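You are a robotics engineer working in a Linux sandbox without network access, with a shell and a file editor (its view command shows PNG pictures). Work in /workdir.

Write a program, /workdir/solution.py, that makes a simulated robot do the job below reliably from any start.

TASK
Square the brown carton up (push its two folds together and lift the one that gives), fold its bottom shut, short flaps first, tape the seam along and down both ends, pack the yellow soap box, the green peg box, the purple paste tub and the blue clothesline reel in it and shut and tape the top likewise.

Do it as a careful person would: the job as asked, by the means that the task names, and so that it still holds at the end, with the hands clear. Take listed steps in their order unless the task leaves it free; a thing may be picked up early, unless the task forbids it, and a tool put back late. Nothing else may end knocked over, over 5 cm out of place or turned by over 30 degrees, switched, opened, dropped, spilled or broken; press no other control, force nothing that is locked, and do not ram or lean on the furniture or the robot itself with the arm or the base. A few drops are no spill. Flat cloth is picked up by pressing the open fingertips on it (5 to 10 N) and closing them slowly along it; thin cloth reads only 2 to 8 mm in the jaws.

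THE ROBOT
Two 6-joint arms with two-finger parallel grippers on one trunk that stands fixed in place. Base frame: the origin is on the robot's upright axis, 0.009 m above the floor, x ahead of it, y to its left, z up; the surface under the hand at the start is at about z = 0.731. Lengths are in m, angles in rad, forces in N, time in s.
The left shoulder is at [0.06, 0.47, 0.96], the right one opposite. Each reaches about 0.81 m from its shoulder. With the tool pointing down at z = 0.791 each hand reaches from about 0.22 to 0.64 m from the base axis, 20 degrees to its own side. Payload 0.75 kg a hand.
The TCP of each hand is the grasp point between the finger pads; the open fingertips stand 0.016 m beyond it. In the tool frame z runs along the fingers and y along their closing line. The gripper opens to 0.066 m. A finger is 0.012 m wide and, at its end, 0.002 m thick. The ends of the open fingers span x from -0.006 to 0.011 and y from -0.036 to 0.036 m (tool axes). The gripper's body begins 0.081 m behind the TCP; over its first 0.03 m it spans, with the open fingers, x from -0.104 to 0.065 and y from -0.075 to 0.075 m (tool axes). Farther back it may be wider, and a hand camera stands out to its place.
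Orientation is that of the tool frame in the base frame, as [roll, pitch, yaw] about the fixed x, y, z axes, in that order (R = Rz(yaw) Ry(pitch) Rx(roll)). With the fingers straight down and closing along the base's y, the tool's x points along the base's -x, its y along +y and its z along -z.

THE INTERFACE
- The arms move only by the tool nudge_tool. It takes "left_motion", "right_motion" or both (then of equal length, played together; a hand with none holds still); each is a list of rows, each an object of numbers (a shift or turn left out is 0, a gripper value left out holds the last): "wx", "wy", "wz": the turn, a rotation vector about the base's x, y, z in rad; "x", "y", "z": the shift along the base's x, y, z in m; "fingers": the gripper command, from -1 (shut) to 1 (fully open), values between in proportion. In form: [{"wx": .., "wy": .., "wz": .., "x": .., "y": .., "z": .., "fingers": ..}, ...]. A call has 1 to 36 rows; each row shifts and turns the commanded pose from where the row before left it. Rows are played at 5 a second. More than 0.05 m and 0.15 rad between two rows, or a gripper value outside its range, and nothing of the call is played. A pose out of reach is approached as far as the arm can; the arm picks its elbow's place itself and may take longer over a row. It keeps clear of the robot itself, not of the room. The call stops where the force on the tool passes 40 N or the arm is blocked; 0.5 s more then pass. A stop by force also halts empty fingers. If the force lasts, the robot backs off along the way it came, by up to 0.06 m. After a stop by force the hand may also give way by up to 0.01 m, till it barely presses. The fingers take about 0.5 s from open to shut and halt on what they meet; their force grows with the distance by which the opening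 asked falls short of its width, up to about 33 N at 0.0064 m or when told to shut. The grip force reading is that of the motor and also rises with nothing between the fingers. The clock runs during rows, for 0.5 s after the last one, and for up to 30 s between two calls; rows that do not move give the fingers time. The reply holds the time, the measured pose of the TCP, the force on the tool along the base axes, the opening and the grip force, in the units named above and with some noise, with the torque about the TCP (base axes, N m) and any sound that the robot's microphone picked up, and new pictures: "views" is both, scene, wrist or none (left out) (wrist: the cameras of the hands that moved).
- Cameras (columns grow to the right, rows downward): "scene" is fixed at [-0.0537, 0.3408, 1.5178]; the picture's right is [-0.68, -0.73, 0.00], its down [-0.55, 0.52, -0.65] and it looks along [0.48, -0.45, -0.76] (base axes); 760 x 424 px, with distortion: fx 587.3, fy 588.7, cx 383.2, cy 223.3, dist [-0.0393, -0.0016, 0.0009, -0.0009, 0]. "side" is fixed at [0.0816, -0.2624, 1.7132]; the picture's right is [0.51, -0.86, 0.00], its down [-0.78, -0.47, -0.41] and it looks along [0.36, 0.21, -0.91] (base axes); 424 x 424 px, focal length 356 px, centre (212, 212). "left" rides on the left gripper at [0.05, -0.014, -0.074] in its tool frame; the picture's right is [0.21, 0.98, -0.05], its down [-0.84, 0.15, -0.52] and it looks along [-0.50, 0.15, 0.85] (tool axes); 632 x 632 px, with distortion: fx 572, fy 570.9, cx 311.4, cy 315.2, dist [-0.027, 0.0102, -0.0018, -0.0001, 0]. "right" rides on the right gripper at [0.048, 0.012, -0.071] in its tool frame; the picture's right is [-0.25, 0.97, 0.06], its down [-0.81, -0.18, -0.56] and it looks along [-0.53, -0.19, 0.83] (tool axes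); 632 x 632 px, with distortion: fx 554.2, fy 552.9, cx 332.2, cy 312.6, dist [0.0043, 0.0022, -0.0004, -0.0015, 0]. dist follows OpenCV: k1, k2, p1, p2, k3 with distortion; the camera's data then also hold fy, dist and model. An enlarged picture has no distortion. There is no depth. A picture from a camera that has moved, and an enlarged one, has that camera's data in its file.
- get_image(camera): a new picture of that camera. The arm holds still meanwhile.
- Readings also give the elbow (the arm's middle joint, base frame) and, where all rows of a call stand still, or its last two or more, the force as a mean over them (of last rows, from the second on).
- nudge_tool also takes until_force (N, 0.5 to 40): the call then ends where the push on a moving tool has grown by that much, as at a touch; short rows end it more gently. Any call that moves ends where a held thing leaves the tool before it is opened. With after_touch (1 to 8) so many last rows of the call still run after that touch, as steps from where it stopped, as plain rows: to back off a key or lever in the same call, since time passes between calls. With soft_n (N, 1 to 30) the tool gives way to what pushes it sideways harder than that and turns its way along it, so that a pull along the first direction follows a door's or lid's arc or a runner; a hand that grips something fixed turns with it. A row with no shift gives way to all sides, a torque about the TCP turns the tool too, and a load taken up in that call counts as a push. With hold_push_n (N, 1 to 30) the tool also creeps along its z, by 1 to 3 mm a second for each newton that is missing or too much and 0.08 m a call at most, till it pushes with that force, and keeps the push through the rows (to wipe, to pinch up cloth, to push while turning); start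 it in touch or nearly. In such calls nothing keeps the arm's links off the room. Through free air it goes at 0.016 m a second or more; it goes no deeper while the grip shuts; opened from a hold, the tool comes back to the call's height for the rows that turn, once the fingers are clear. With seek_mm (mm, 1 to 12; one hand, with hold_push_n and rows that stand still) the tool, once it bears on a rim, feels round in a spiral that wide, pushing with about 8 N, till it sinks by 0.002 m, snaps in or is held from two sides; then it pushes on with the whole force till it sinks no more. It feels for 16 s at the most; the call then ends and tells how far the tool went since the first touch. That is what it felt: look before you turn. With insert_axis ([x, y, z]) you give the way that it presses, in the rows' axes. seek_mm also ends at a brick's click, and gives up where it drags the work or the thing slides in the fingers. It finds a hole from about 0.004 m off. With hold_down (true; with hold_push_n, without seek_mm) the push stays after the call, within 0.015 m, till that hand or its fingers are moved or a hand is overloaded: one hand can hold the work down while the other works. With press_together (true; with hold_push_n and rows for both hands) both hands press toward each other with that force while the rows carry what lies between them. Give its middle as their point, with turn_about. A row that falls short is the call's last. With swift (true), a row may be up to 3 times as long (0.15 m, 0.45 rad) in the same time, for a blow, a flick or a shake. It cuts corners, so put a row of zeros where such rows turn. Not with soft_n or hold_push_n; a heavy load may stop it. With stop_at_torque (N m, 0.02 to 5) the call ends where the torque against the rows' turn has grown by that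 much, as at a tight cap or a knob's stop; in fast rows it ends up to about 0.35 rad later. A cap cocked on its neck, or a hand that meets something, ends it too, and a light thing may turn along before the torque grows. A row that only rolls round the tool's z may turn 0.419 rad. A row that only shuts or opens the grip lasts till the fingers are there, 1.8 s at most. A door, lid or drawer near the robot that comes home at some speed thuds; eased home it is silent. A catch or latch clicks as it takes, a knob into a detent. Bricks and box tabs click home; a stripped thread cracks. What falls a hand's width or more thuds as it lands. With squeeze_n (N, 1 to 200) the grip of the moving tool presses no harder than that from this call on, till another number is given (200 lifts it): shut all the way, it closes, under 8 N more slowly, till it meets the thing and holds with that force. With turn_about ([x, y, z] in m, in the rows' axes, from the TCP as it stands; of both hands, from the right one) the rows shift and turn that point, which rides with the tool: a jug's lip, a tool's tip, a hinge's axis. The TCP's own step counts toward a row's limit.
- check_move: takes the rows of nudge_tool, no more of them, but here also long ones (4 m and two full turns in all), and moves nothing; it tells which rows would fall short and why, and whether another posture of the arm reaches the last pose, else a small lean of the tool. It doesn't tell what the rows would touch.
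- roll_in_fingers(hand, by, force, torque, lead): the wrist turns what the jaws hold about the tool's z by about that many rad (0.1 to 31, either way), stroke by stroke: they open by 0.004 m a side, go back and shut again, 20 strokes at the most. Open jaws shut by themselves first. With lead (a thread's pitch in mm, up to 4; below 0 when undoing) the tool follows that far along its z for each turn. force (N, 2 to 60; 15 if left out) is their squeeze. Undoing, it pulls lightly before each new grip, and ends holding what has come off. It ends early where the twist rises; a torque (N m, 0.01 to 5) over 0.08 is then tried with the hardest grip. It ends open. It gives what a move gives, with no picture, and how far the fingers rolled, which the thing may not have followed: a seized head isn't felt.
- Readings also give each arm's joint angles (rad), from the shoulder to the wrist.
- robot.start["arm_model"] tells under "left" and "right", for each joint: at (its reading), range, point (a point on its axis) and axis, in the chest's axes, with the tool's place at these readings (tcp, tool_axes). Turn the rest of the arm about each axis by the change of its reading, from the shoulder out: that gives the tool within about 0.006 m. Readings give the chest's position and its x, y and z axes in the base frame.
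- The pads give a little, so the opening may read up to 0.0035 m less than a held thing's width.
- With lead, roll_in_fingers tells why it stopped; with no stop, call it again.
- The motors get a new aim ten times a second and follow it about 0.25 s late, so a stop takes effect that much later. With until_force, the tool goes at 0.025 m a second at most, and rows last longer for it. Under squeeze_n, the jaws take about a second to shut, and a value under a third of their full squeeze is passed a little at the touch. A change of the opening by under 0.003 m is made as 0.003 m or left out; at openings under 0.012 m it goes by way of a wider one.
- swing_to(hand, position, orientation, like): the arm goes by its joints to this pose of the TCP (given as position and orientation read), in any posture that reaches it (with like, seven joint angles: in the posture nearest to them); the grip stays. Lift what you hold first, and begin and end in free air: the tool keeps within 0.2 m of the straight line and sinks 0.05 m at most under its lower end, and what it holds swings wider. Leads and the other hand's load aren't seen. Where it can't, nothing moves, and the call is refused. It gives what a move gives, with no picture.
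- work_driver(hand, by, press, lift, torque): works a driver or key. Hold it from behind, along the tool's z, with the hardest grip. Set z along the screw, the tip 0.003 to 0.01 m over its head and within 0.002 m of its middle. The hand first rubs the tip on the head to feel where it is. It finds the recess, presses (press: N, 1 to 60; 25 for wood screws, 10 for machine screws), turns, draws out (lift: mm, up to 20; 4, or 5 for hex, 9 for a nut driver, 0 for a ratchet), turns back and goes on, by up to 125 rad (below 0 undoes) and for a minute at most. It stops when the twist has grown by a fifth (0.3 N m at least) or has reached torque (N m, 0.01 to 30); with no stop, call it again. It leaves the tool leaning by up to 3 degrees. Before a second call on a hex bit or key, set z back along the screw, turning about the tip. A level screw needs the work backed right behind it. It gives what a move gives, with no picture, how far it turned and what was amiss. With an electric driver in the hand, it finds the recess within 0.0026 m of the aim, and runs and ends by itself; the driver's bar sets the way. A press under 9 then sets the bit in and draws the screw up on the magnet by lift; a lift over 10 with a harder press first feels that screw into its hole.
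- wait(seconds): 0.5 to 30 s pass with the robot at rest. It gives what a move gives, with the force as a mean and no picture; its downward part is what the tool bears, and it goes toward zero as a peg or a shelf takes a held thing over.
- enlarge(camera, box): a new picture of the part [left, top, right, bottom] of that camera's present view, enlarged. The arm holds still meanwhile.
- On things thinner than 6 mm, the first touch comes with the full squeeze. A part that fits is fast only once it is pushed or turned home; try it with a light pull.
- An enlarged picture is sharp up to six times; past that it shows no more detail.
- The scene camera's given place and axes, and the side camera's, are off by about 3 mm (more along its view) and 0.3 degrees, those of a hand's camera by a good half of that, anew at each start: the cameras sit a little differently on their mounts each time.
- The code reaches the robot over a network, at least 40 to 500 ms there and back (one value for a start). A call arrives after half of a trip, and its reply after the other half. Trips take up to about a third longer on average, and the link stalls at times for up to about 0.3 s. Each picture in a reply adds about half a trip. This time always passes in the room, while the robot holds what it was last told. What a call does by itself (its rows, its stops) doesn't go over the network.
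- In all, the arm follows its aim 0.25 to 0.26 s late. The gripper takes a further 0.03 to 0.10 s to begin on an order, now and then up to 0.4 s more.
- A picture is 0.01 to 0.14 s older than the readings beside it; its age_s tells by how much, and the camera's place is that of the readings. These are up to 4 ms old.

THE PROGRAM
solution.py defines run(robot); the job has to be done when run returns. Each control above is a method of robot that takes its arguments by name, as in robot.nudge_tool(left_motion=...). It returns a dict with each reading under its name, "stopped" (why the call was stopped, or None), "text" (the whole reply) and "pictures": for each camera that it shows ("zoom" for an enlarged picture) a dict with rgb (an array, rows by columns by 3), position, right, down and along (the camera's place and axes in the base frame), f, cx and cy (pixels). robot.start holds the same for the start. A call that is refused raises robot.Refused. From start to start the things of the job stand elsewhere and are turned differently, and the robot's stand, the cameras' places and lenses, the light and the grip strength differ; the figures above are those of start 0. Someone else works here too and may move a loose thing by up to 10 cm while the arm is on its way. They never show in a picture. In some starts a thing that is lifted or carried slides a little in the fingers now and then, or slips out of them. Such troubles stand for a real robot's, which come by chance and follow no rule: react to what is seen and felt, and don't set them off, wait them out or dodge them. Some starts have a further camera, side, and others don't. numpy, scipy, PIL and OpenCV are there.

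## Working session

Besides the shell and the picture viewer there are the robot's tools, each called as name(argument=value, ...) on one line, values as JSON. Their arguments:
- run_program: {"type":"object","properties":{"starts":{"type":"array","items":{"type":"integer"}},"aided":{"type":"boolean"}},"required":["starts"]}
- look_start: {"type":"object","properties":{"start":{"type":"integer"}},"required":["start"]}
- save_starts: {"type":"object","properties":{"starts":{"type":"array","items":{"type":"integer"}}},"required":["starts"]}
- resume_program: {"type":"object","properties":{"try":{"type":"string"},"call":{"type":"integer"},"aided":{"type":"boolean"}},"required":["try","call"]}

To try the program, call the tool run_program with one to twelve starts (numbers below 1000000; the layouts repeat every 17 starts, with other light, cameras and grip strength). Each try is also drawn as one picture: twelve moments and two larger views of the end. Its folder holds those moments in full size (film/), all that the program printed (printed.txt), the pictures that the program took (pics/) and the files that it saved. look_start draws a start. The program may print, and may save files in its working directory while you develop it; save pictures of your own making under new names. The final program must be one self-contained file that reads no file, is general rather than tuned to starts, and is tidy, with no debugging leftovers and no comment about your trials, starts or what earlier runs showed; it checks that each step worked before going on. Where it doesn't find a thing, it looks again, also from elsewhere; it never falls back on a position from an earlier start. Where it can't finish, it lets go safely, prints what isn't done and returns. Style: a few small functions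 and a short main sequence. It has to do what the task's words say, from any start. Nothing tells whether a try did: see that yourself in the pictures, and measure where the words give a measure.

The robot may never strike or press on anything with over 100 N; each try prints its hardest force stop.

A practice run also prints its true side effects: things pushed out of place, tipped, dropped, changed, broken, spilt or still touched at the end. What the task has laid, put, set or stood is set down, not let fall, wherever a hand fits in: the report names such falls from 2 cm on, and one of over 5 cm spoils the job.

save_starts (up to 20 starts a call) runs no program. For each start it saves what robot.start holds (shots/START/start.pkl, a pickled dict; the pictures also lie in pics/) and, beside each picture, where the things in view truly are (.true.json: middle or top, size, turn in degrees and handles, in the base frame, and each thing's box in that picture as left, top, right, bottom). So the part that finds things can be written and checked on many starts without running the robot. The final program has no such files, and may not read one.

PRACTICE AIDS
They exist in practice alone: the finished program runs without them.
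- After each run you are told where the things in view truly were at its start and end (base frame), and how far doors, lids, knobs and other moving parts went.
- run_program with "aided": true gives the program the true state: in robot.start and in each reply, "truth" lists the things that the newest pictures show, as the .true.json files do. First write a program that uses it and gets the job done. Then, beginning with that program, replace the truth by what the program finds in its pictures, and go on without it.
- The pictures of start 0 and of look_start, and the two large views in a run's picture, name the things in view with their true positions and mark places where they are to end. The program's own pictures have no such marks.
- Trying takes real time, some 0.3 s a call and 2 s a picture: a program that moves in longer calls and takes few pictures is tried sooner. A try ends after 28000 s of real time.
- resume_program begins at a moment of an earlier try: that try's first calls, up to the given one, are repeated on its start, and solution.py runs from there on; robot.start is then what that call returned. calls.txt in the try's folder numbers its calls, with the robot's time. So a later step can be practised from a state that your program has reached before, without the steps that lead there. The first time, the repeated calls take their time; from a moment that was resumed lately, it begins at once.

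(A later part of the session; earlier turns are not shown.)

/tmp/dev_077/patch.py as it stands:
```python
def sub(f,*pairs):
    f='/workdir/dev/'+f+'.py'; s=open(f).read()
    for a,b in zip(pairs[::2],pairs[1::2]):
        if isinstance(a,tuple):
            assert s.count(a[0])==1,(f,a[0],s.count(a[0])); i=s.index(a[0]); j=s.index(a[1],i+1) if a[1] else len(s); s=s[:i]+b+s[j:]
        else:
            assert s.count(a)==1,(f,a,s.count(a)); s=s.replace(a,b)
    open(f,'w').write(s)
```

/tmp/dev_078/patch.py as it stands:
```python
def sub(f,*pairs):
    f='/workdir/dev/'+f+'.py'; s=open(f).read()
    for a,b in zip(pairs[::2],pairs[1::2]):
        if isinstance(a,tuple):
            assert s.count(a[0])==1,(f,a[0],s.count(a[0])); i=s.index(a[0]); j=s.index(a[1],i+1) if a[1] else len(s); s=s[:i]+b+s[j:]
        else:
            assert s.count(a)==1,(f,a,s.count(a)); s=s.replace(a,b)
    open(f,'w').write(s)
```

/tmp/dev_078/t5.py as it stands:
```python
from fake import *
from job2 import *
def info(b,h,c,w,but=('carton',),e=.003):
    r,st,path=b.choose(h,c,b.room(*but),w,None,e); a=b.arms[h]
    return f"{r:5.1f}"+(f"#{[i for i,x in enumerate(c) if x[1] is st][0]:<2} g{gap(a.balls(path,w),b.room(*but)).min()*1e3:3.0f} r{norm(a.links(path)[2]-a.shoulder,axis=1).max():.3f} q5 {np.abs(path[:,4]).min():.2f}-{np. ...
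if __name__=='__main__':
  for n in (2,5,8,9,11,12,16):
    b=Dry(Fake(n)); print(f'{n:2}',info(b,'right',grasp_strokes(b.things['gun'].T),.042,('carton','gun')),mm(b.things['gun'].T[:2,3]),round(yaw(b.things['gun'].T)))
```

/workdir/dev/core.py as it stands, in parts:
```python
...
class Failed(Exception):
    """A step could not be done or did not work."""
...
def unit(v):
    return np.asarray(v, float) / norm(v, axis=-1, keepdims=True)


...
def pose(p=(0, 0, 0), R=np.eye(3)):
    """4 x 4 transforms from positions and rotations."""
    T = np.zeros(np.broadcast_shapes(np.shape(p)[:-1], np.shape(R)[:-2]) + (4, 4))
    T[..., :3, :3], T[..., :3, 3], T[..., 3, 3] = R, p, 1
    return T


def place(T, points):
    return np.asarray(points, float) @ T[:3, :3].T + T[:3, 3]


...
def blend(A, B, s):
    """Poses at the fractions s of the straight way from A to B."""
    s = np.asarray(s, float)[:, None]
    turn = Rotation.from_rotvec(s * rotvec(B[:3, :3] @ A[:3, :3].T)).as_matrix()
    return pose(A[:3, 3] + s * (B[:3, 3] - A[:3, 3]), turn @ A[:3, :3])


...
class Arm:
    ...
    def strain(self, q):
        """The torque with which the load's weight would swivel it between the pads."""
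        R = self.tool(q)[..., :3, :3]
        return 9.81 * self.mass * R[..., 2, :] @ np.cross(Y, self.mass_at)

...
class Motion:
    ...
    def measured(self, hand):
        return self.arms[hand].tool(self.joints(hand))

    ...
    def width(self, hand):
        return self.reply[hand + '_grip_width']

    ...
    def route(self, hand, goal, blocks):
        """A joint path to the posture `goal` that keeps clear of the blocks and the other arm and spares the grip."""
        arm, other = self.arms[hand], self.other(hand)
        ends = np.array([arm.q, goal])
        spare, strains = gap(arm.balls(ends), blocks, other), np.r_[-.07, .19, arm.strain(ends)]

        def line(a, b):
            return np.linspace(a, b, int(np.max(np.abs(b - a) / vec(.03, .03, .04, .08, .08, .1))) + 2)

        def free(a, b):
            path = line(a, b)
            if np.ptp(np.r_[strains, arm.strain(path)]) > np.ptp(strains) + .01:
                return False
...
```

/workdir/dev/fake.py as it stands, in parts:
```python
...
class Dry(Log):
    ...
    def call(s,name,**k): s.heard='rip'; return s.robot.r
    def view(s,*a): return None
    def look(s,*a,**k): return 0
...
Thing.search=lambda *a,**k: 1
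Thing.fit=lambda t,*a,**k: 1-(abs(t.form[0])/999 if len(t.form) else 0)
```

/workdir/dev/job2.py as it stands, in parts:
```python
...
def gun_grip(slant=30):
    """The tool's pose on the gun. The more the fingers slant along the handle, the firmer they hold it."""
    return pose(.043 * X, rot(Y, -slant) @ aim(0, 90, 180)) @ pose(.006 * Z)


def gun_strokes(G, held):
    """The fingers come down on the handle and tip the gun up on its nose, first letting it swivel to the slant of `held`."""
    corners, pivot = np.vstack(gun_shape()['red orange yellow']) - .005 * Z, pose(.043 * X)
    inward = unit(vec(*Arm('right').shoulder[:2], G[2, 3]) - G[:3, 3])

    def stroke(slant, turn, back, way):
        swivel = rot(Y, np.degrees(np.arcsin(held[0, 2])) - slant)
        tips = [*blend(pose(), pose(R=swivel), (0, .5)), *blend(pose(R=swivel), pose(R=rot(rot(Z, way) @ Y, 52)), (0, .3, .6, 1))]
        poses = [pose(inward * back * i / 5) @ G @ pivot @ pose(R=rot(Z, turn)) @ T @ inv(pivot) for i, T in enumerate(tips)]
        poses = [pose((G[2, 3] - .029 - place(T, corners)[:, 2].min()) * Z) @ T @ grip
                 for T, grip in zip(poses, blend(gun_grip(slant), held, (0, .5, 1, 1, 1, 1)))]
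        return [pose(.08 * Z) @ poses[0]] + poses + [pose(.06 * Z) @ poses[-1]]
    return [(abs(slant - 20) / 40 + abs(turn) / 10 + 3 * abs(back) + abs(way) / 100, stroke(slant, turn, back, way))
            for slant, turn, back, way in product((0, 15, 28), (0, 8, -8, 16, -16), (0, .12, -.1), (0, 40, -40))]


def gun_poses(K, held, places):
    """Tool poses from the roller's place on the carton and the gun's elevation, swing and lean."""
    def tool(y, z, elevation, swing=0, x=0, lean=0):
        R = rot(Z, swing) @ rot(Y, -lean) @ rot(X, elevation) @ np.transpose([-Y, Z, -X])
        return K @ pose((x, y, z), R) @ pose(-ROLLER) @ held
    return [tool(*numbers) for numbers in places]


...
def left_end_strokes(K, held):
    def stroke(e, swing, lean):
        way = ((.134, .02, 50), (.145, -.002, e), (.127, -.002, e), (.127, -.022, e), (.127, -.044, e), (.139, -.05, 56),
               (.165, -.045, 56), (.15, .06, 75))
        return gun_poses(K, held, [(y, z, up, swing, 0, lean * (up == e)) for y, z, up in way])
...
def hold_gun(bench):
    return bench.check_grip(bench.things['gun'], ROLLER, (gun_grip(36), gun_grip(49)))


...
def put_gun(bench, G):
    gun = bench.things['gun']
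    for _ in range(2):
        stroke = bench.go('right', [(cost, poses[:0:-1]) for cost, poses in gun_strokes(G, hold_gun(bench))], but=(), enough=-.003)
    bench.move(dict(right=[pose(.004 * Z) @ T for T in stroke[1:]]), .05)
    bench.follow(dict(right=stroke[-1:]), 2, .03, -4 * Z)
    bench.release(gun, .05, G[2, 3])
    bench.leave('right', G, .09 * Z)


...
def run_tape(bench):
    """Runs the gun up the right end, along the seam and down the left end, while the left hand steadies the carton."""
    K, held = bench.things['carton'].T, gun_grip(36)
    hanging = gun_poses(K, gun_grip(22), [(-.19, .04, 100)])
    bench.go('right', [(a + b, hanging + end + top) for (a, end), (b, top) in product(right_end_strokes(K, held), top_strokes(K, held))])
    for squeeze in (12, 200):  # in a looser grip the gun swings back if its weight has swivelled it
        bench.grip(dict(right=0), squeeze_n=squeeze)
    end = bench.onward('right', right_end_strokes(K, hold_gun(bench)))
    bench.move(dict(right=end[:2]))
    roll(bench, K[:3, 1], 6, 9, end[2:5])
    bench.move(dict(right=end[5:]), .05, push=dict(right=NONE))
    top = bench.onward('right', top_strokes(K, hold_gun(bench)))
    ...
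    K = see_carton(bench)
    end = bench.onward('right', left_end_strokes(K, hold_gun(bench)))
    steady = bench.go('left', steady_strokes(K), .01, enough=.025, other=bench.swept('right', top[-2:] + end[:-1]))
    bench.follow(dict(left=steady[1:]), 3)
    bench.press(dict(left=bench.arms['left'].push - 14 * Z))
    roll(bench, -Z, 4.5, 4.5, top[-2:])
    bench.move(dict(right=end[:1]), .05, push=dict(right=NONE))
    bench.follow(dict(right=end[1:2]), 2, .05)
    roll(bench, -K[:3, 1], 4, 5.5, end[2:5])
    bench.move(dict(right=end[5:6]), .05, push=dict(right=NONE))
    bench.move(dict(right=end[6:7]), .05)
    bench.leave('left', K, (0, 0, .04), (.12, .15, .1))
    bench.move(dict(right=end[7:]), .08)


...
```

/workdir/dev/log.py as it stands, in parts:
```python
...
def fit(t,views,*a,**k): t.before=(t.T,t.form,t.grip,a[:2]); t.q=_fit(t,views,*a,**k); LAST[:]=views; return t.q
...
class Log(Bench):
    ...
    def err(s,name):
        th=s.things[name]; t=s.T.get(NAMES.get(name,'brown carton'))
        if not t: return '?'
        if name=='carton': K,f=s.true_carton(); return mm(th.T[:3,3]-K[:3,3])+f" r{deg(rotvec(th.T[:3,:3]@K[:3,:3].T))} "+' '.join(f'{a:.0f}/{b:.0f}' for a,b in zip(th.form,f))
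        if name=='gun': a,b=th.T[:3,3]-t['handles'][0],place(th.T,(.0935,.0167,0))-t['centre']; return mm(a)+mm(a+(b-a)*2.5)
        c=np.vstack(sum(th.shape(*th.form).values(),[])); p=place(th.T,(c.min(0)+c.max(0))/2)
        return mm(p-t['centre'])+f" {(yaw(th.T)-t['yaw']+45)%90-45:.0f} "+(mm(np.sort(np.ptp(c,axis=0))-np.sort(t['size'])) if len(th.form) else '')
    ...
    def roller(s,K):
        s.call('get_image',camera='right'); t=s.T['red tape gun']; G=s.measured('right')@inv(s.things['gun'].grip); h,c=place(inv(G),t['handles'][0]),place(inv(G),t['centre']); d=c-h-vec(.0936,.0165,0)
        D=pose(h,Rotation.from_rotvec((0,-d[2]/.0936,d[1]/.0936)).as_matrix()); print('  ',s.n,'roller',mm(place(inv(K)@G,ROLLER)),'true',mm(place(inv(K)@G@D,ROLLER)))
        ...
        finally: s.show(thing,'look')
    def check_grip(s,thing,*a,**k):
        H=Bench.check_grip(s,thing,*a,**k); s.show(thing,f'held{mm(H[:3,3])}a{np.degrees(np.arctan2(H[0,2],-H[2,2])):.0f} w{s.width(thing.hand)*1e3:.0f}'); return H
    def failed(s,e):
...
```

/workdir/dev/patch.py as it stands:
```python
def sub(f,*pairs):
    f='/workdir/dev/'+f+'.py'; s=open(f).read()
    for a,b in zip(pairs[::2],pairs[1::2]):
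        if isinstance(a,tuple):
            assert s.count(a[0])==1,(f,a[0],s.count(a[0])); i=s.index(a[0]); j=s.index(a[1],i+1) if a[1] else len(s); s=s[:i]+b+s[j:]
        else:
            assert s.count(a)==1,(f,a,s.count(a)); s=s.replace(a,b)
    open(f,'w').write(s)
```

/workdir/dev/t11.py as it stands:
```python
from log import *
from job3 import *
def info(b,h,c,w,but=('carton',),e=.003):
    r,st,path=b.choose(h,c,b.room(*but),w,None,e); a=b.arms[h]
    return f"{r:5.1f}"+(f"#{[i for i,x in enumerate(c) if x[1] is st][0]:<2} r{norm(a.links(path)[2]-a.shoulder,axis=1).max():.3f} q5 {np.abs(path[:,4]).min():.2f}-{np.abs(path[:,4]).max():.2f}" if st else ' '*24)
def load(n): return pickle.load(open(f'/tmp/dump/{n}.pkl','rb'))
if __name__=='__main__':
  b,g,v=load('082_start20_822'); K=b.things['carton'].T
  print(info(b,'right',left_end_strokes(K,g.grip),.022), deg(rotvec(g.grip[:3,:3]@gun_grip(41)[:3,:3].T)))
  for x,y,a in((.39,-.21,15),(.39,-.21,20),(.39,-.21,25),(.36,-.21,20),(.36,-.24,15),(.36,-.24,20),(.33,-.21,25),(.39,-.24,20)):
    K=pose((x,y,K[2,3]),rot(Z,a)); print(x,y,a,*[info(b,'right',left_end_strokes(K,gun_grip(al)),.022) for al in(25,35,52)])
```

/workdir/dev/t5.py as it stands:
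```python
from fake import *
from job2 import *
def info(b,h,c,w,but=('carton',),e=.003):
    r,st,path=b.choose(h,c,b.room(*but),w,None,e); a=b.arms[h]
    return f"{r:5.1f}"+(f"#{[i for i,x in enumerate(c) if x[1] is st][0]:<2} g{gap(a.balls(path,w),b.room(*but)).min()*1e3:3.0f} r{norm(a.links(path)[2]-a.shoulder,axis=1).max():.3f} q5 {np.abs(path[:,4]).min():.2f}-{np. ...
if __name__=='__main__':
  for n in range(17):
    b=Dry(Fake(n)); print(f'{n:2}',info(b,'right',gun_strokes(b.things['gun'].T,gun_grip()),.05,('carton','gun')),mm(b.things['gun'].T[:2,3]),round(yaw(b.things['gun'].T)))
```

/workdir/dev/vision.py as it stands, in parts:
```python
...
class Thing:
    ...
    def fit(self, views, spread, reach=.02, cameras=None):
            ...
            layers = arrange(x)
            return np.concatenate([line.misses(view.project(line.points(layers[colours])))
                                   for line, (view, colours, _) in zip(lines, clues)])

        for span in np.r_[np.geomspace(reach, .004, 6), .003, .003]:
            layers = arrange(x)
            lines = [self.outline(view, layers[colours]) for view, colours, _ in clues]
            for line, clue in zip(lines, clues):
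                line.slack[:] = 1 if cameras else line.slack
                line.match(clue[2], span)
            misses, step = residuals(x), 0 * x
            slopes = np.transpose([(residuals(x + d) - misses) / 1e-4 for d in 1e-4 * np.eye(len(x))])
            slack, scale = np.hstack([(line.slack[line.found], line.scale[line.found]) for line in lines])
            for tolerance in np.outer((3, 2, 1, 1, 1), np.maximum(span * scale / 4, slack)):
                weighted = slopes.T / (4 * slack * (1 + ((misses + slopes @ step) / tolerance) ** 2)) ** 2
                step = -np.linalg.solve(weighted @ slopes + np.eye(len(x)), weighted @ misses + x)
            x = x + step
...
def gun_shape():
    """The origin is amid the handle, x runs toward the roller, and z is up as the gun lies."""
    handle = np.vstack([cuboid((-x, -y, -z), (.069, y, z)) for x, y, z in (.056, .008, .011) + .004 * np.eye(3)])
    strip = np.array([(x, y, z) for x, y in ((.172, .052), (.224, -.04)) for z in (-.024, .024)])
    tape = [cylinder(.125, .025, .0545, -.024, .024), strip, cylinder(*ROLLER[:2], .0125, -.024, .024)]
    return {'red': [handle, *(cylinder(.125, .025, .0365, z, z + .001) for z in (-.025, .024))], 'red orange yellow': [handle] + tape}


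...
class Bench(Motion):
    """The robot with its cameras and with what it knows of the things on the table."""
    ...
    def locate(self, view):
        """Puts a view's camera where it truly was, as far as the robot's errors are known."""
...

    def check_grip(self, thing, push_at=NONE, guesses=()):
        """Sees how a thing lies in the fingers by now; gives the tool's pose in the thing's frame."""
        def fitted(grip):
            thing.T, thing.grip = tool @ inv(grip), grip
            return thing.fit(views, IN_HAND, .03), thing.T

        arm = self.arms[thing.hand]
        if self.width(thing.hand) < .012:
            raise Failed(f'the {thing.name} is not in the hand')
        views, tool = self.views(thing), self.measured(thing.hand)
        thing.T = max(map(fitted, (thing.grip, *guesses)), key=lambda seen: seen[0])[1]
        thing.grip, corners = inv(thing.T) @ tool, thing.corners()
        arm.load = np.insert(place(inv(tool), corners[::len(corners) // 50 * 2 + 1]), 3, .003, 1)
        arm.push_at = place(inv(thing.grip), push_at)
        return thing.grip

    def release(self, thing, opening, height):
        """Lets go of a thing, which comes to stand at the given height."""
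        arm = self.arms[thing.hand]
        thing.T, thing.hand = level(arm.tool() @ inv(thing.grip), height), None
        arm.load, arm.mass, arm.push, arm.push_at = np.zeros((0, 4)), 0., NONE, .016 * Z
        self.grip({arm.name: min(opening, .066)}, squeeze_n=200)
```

```bash
cd /workdir/dev
cat > p.py <<'E'
from patch import sub
sub('core',"np.cross(Y, self.mass_at)","np.cross(Y, self.mass_at - .01 * Z)","np.r_[-.07, .19, arm","np.r_[-.13, .13, arm")
sub('vision',"line.slack[:] = 1 if cameras else line.slack","line.slack[:] = 1 if cameras and not self.hand else line.slack",
("    def check_grip(","    def release"),'''    def check_grip(self, thing, push_at=NONE, guesses=()):
        """Sees how a thing lies in the fingers; gives the tool's pose in its frame, less the arm's present error."""
        def cameras(error):
            for view in views:
                self.locate(view)
                view.T = pose(-error * (view.camera != arm.name)) @ view.T
            errors.append(error)

        def fitted(grip):
            thing.T, thing.grip = tool @ inv(grip), grip
            return thing.fit(views, np.r_[IN_HAND, 0 * thing.form, .005, .005, .005], .03, cameras), thing.T, errors[-1]

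        arm, errors = self.arms[thing.hand], []
        if self.width(thing.hand) < .012:
            raise Failed(f'the {thing.name} is not in the hand')
        views, tool = self.views(thing), self.measured(thing.hand)
        _, thing.T, error = max(map(fitted, (thing.grip, *guesses)), key=lambda seen: seen[0])
        thing.grip, corners = inv(thing.T) @ tool, thing.corners()
        arm.load = np.insert(place(inv(tool), corners[::len(corners) // 50 * 2 + 1]), 3, .003, 1)
        arm.push_at, thing.T = place(inv(thing.grip), push_at), pose(error) @ thing.T
        return inv(thing.T) @ tool

''')
sub('log',"G=s.measured('right')@inv(s.things['gun'].grip)","G=s.measured('right')@inv(s.H)","H=Bench.check_grip","s.H=H=Bench.check_grip")
sub('fake',"    def view(s,*a): return None","    def views(s,t,*a):\n        for h in s.things.values():\n            if h.hand: h.T=s.measured(h.hand)@inv(h.grip)\n        return []",
"Thing.fit=lambda t,*a,**k: 1-","Thing.fit=lambda t,*a,**k: (len(a)>3 and a[3](NONE)) or 1-")
sub('job2',("def gun_strokes","def gun_poses"),'''def gun_strokes(G, held, spare=0):
    """The fingers come down on the handle and tip the gun up on its nose, first letting it swivel to the slant of `held`."""
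    corners, pivot = np.vstack(gun_shape()['red orange yellow']) - .005 * Z, pose(.043 * X)
    inward = unit(vec(*Arm('right').shoulder[:2], G[2, 3]) - G[:3, 3])

    def stroke(slant, turn, shift, way, tip):
        swivel = rot(Y, np.degrees(np.arcsin(held[0, 2])) - slant)
        tips = [*blend(pose(), pose(R=swivel), (0, .5)), *blend(pose(R=swivel), pose(R=rot(rot(Z, way) @ Y, tip)), (0, .3, .6, 1))]
        poses = [pose(shift * (1 - T[2, 2])) @ G @ pivot @ pose(R=rot(Z, turn)) @ T @ inv(pivot) for T in tips]
        poses = [pose((G[2, 3] - .029 + spare * (.3 - T[2, 0]) - place(T, corners)[:, 2].min()) * Z) @ T @ grip
                 for T, grip in zip(poses, blend(gun_grip(slant), held, (0, .5, 1, 1, 1, 1)))]
        return [pose(.08 * Z) @ poses[0]] + poses + [pose(.04 * Z) @ poses[-1]]
    return [(abs(slant - 20) / 40 + abs(turn) / 10 + 4 * norm(shift - .15 * G[:3, 0]) + abs(way) / 100 + (72 - tip) / 10,
             stroke(slant, turn, shift, way, tip))
            for slant, turn, shift, way, tip in product((0, 15, 28), (0, 8, -8, 16, -16), (.15 * G[:3, 0], NONE, .3 * inward, -.25 * inward),
                                                        (0, 40, -40), (72, 55))]


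''',"gun_strokes(G, hold_gun(bench))]","gun_strokes(G, hold_gun(bench), .014)]",
"[pose(.004 * Z) @ T for T in stroke[1:]]","stroke[1:]","stroke[-1:]), 2, .03, -4 * Z","[pose(-.004 * Z) @ stroke[-1]]), 2, .03, -5 * Z",
"gun_grip(22)","gun_grip(8)","-K[:3, 1], 4, 5.5, end","-K[:3, 1], 5, 9.5, end","(.127, -.022, e), (.127, -.044, e), (.139, -.05, 56)","(.127, -.021, e), (.127, -.042, e), (.139, -.048, 56)")
E
python3 p.py; python3 t5.py; cat > t.py <<'E'
from t11 import *
Log.show=lambda s,t,tag: print(tag,f'q{t.q:.2f}',s.err('gun'))
for n in ('082_start20_244','082_start20_250','082_start20_822','082_start19_251','082_start19_286','082_start18_259','082_start18_786'):
    b,g,v=load(n); print(n[-6:],b.err('gun'),end=' -> '); Log.views=lambda *a: v; hold_gun(b)
E
python3 t.py
```

```text
 0   0.2#120 g  8 r0.454 q5 0.58-1.70 (326 -659) 55
 1   0.8#126 g  8 r0.554 q5 0.71-1.93 (485 -558) 55
 2   1.3#128 g  8 r0.494 q5 0.33-1.87 (387 -540) -28
 3   0.8#126 g  8 r0.533 q5 0.59-1.92 (439 -592) 42
 4   6.1#279 g  9 r0.575 q5 0.87-1.18 (665 -469) 31
 5   3.0#176 g  8 r0.468 q5 0.26-1.81 (367 -486) -10
 6   1.1#2  g  7 r0.487 q5 0.44-1.86 (290 -476) -30
 7   0.8#126 g  8 r0.561 q5 0.72-1.98 (450 -661) 38
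 8   3.1#34 g  7 r0.435 q5 0.52-1.85 (318 -505) 0
 9   0.7#0  g  7 r0.464 q5 0.37-1.93 (252 -498) -55
10   0.6#0  g  7 r0.475 q5 0.40-1.96 (204 -611) 0
11   2.2#176 g  8 r0.494 q5 0.30-1.85 (356 -627) -35
12   0.2#120 g  8 r0.462 q5 0.36-1.85 (171 -687) 5
13   0.3#120 g  8 r0.515 q5 0.40-1.98 (344 -445) -55
14   1.8#26 g  7 r0.556 q5 0.86-1.53 (467 -562) 20
15   0.2#120 g  8 r0.546 q5 0.60-1.97 (385 -641) 45
16   2.5#34 g  7 r0.440 q5 0.53-1.86 (317 -529) -3
20_244 (-2 -4 -6)(19 14 8) -> held(43 -2 -5)a41 w22 q0.48 (-3 -1 -5)(16 7 3)
20_250 (9 6 -0)(-1 4 -2) -> held(45 -1 -7)a47 w22 q0.57 (8 3 1)(1 3 0)
20_822 (11 5 6)(-5 -3 8) -> held(44 -1 -11)a44 w22 q0.50 (2 3 6)(-0 -1 8)
19_251 (-0 1 2)(-9 -6 -1) -> held(42 -0 -8)a32 w22 q0.54 (-3 1 -1)(-5 -1 -2)
19_286 (2 5 -1)(-7 4 -2) -> held(37 -2 -4)a29 w22 q0.67 (-0 2 -3)(-2 4 -4)
18_259 (3 5 3)(-12 2 5) -> held(38 -0 -3)a42 w22 q0.57 (3 7 2)(-11 4 3)
18_786 (-4 2 -1)(-6 -0 -0) -> held(43 -0 -12)a29 w22 q0.75 (-5 2 1)(-7 1 1)
```

```bash
cd /workdir && ls && wc -l dev/core.py dev/vision.py dev/job1.py dev/job2.py dev/job3.py && cat dev/stub && cat dev/build.py && cat dev/l && df -h /tmp /workdir | tail -2 && du -sh /tmp/dump runs
```

```text
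dev
pics
runs
shots
solution.py
start0
  446 dev/core.py
  517 dev/vision.py
  125 dev/job1.py
  415 dev/job2.py
  180 dev/job3.py
 1683 total
#!/bin/bash
# stub LAST TRIES : dev solution.py
cat > /workdir/solution.py <<F
import sys; sys.path.insert(0,'/workdir/dev')
from log import main
import job3
def run(robot): main(robot,job3.STEPS,${1:-None},${2:-3},${3:-0})
F
import re,sys
out=['"""Squares a flat carton up, shuts and tapes its bottom, packs the goods in it, and shuts and tapes its top."""']
for f in 'core vision job1 job2 job3'.split():
    out+=[l for l in open(f'/workdir/dev/{f}.py').read().split('\n') if not re.match(r'from \w+ import \*',l) and not l.endswith('# dev')]
s=re.sub(r'\n{4,}','\n\n\n','\n'.join(out)); open(sys.argv[1] if sys.argv[1:] else '/workdir/solution.py','w').write(s); compile(s,'s','exec'); print(s.count('\n'),'lines')
#!/bin/bash
# l RUNGLOB [from] [to] : compact log
cat /workdir/runs/$1*/log.txt | sed 's/\[[0-9]*\] rip/r/g; s/^ *//; s/ look / /; s/-0\b/0/g; s/+0.0/./g' | awk -v a=${2:-0} -v b=${3:-9999} '{if($1~/^[0-9]+$/)n=$1+0; if(n>=a&&n<=b)print}' | cut -c1-170
/dev/vda        252G  7.9G   74G  10% /
/dev/vda        252G  7.9G   74G  10% /
3.3G	/tmp/dump
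2.8G	runs
```

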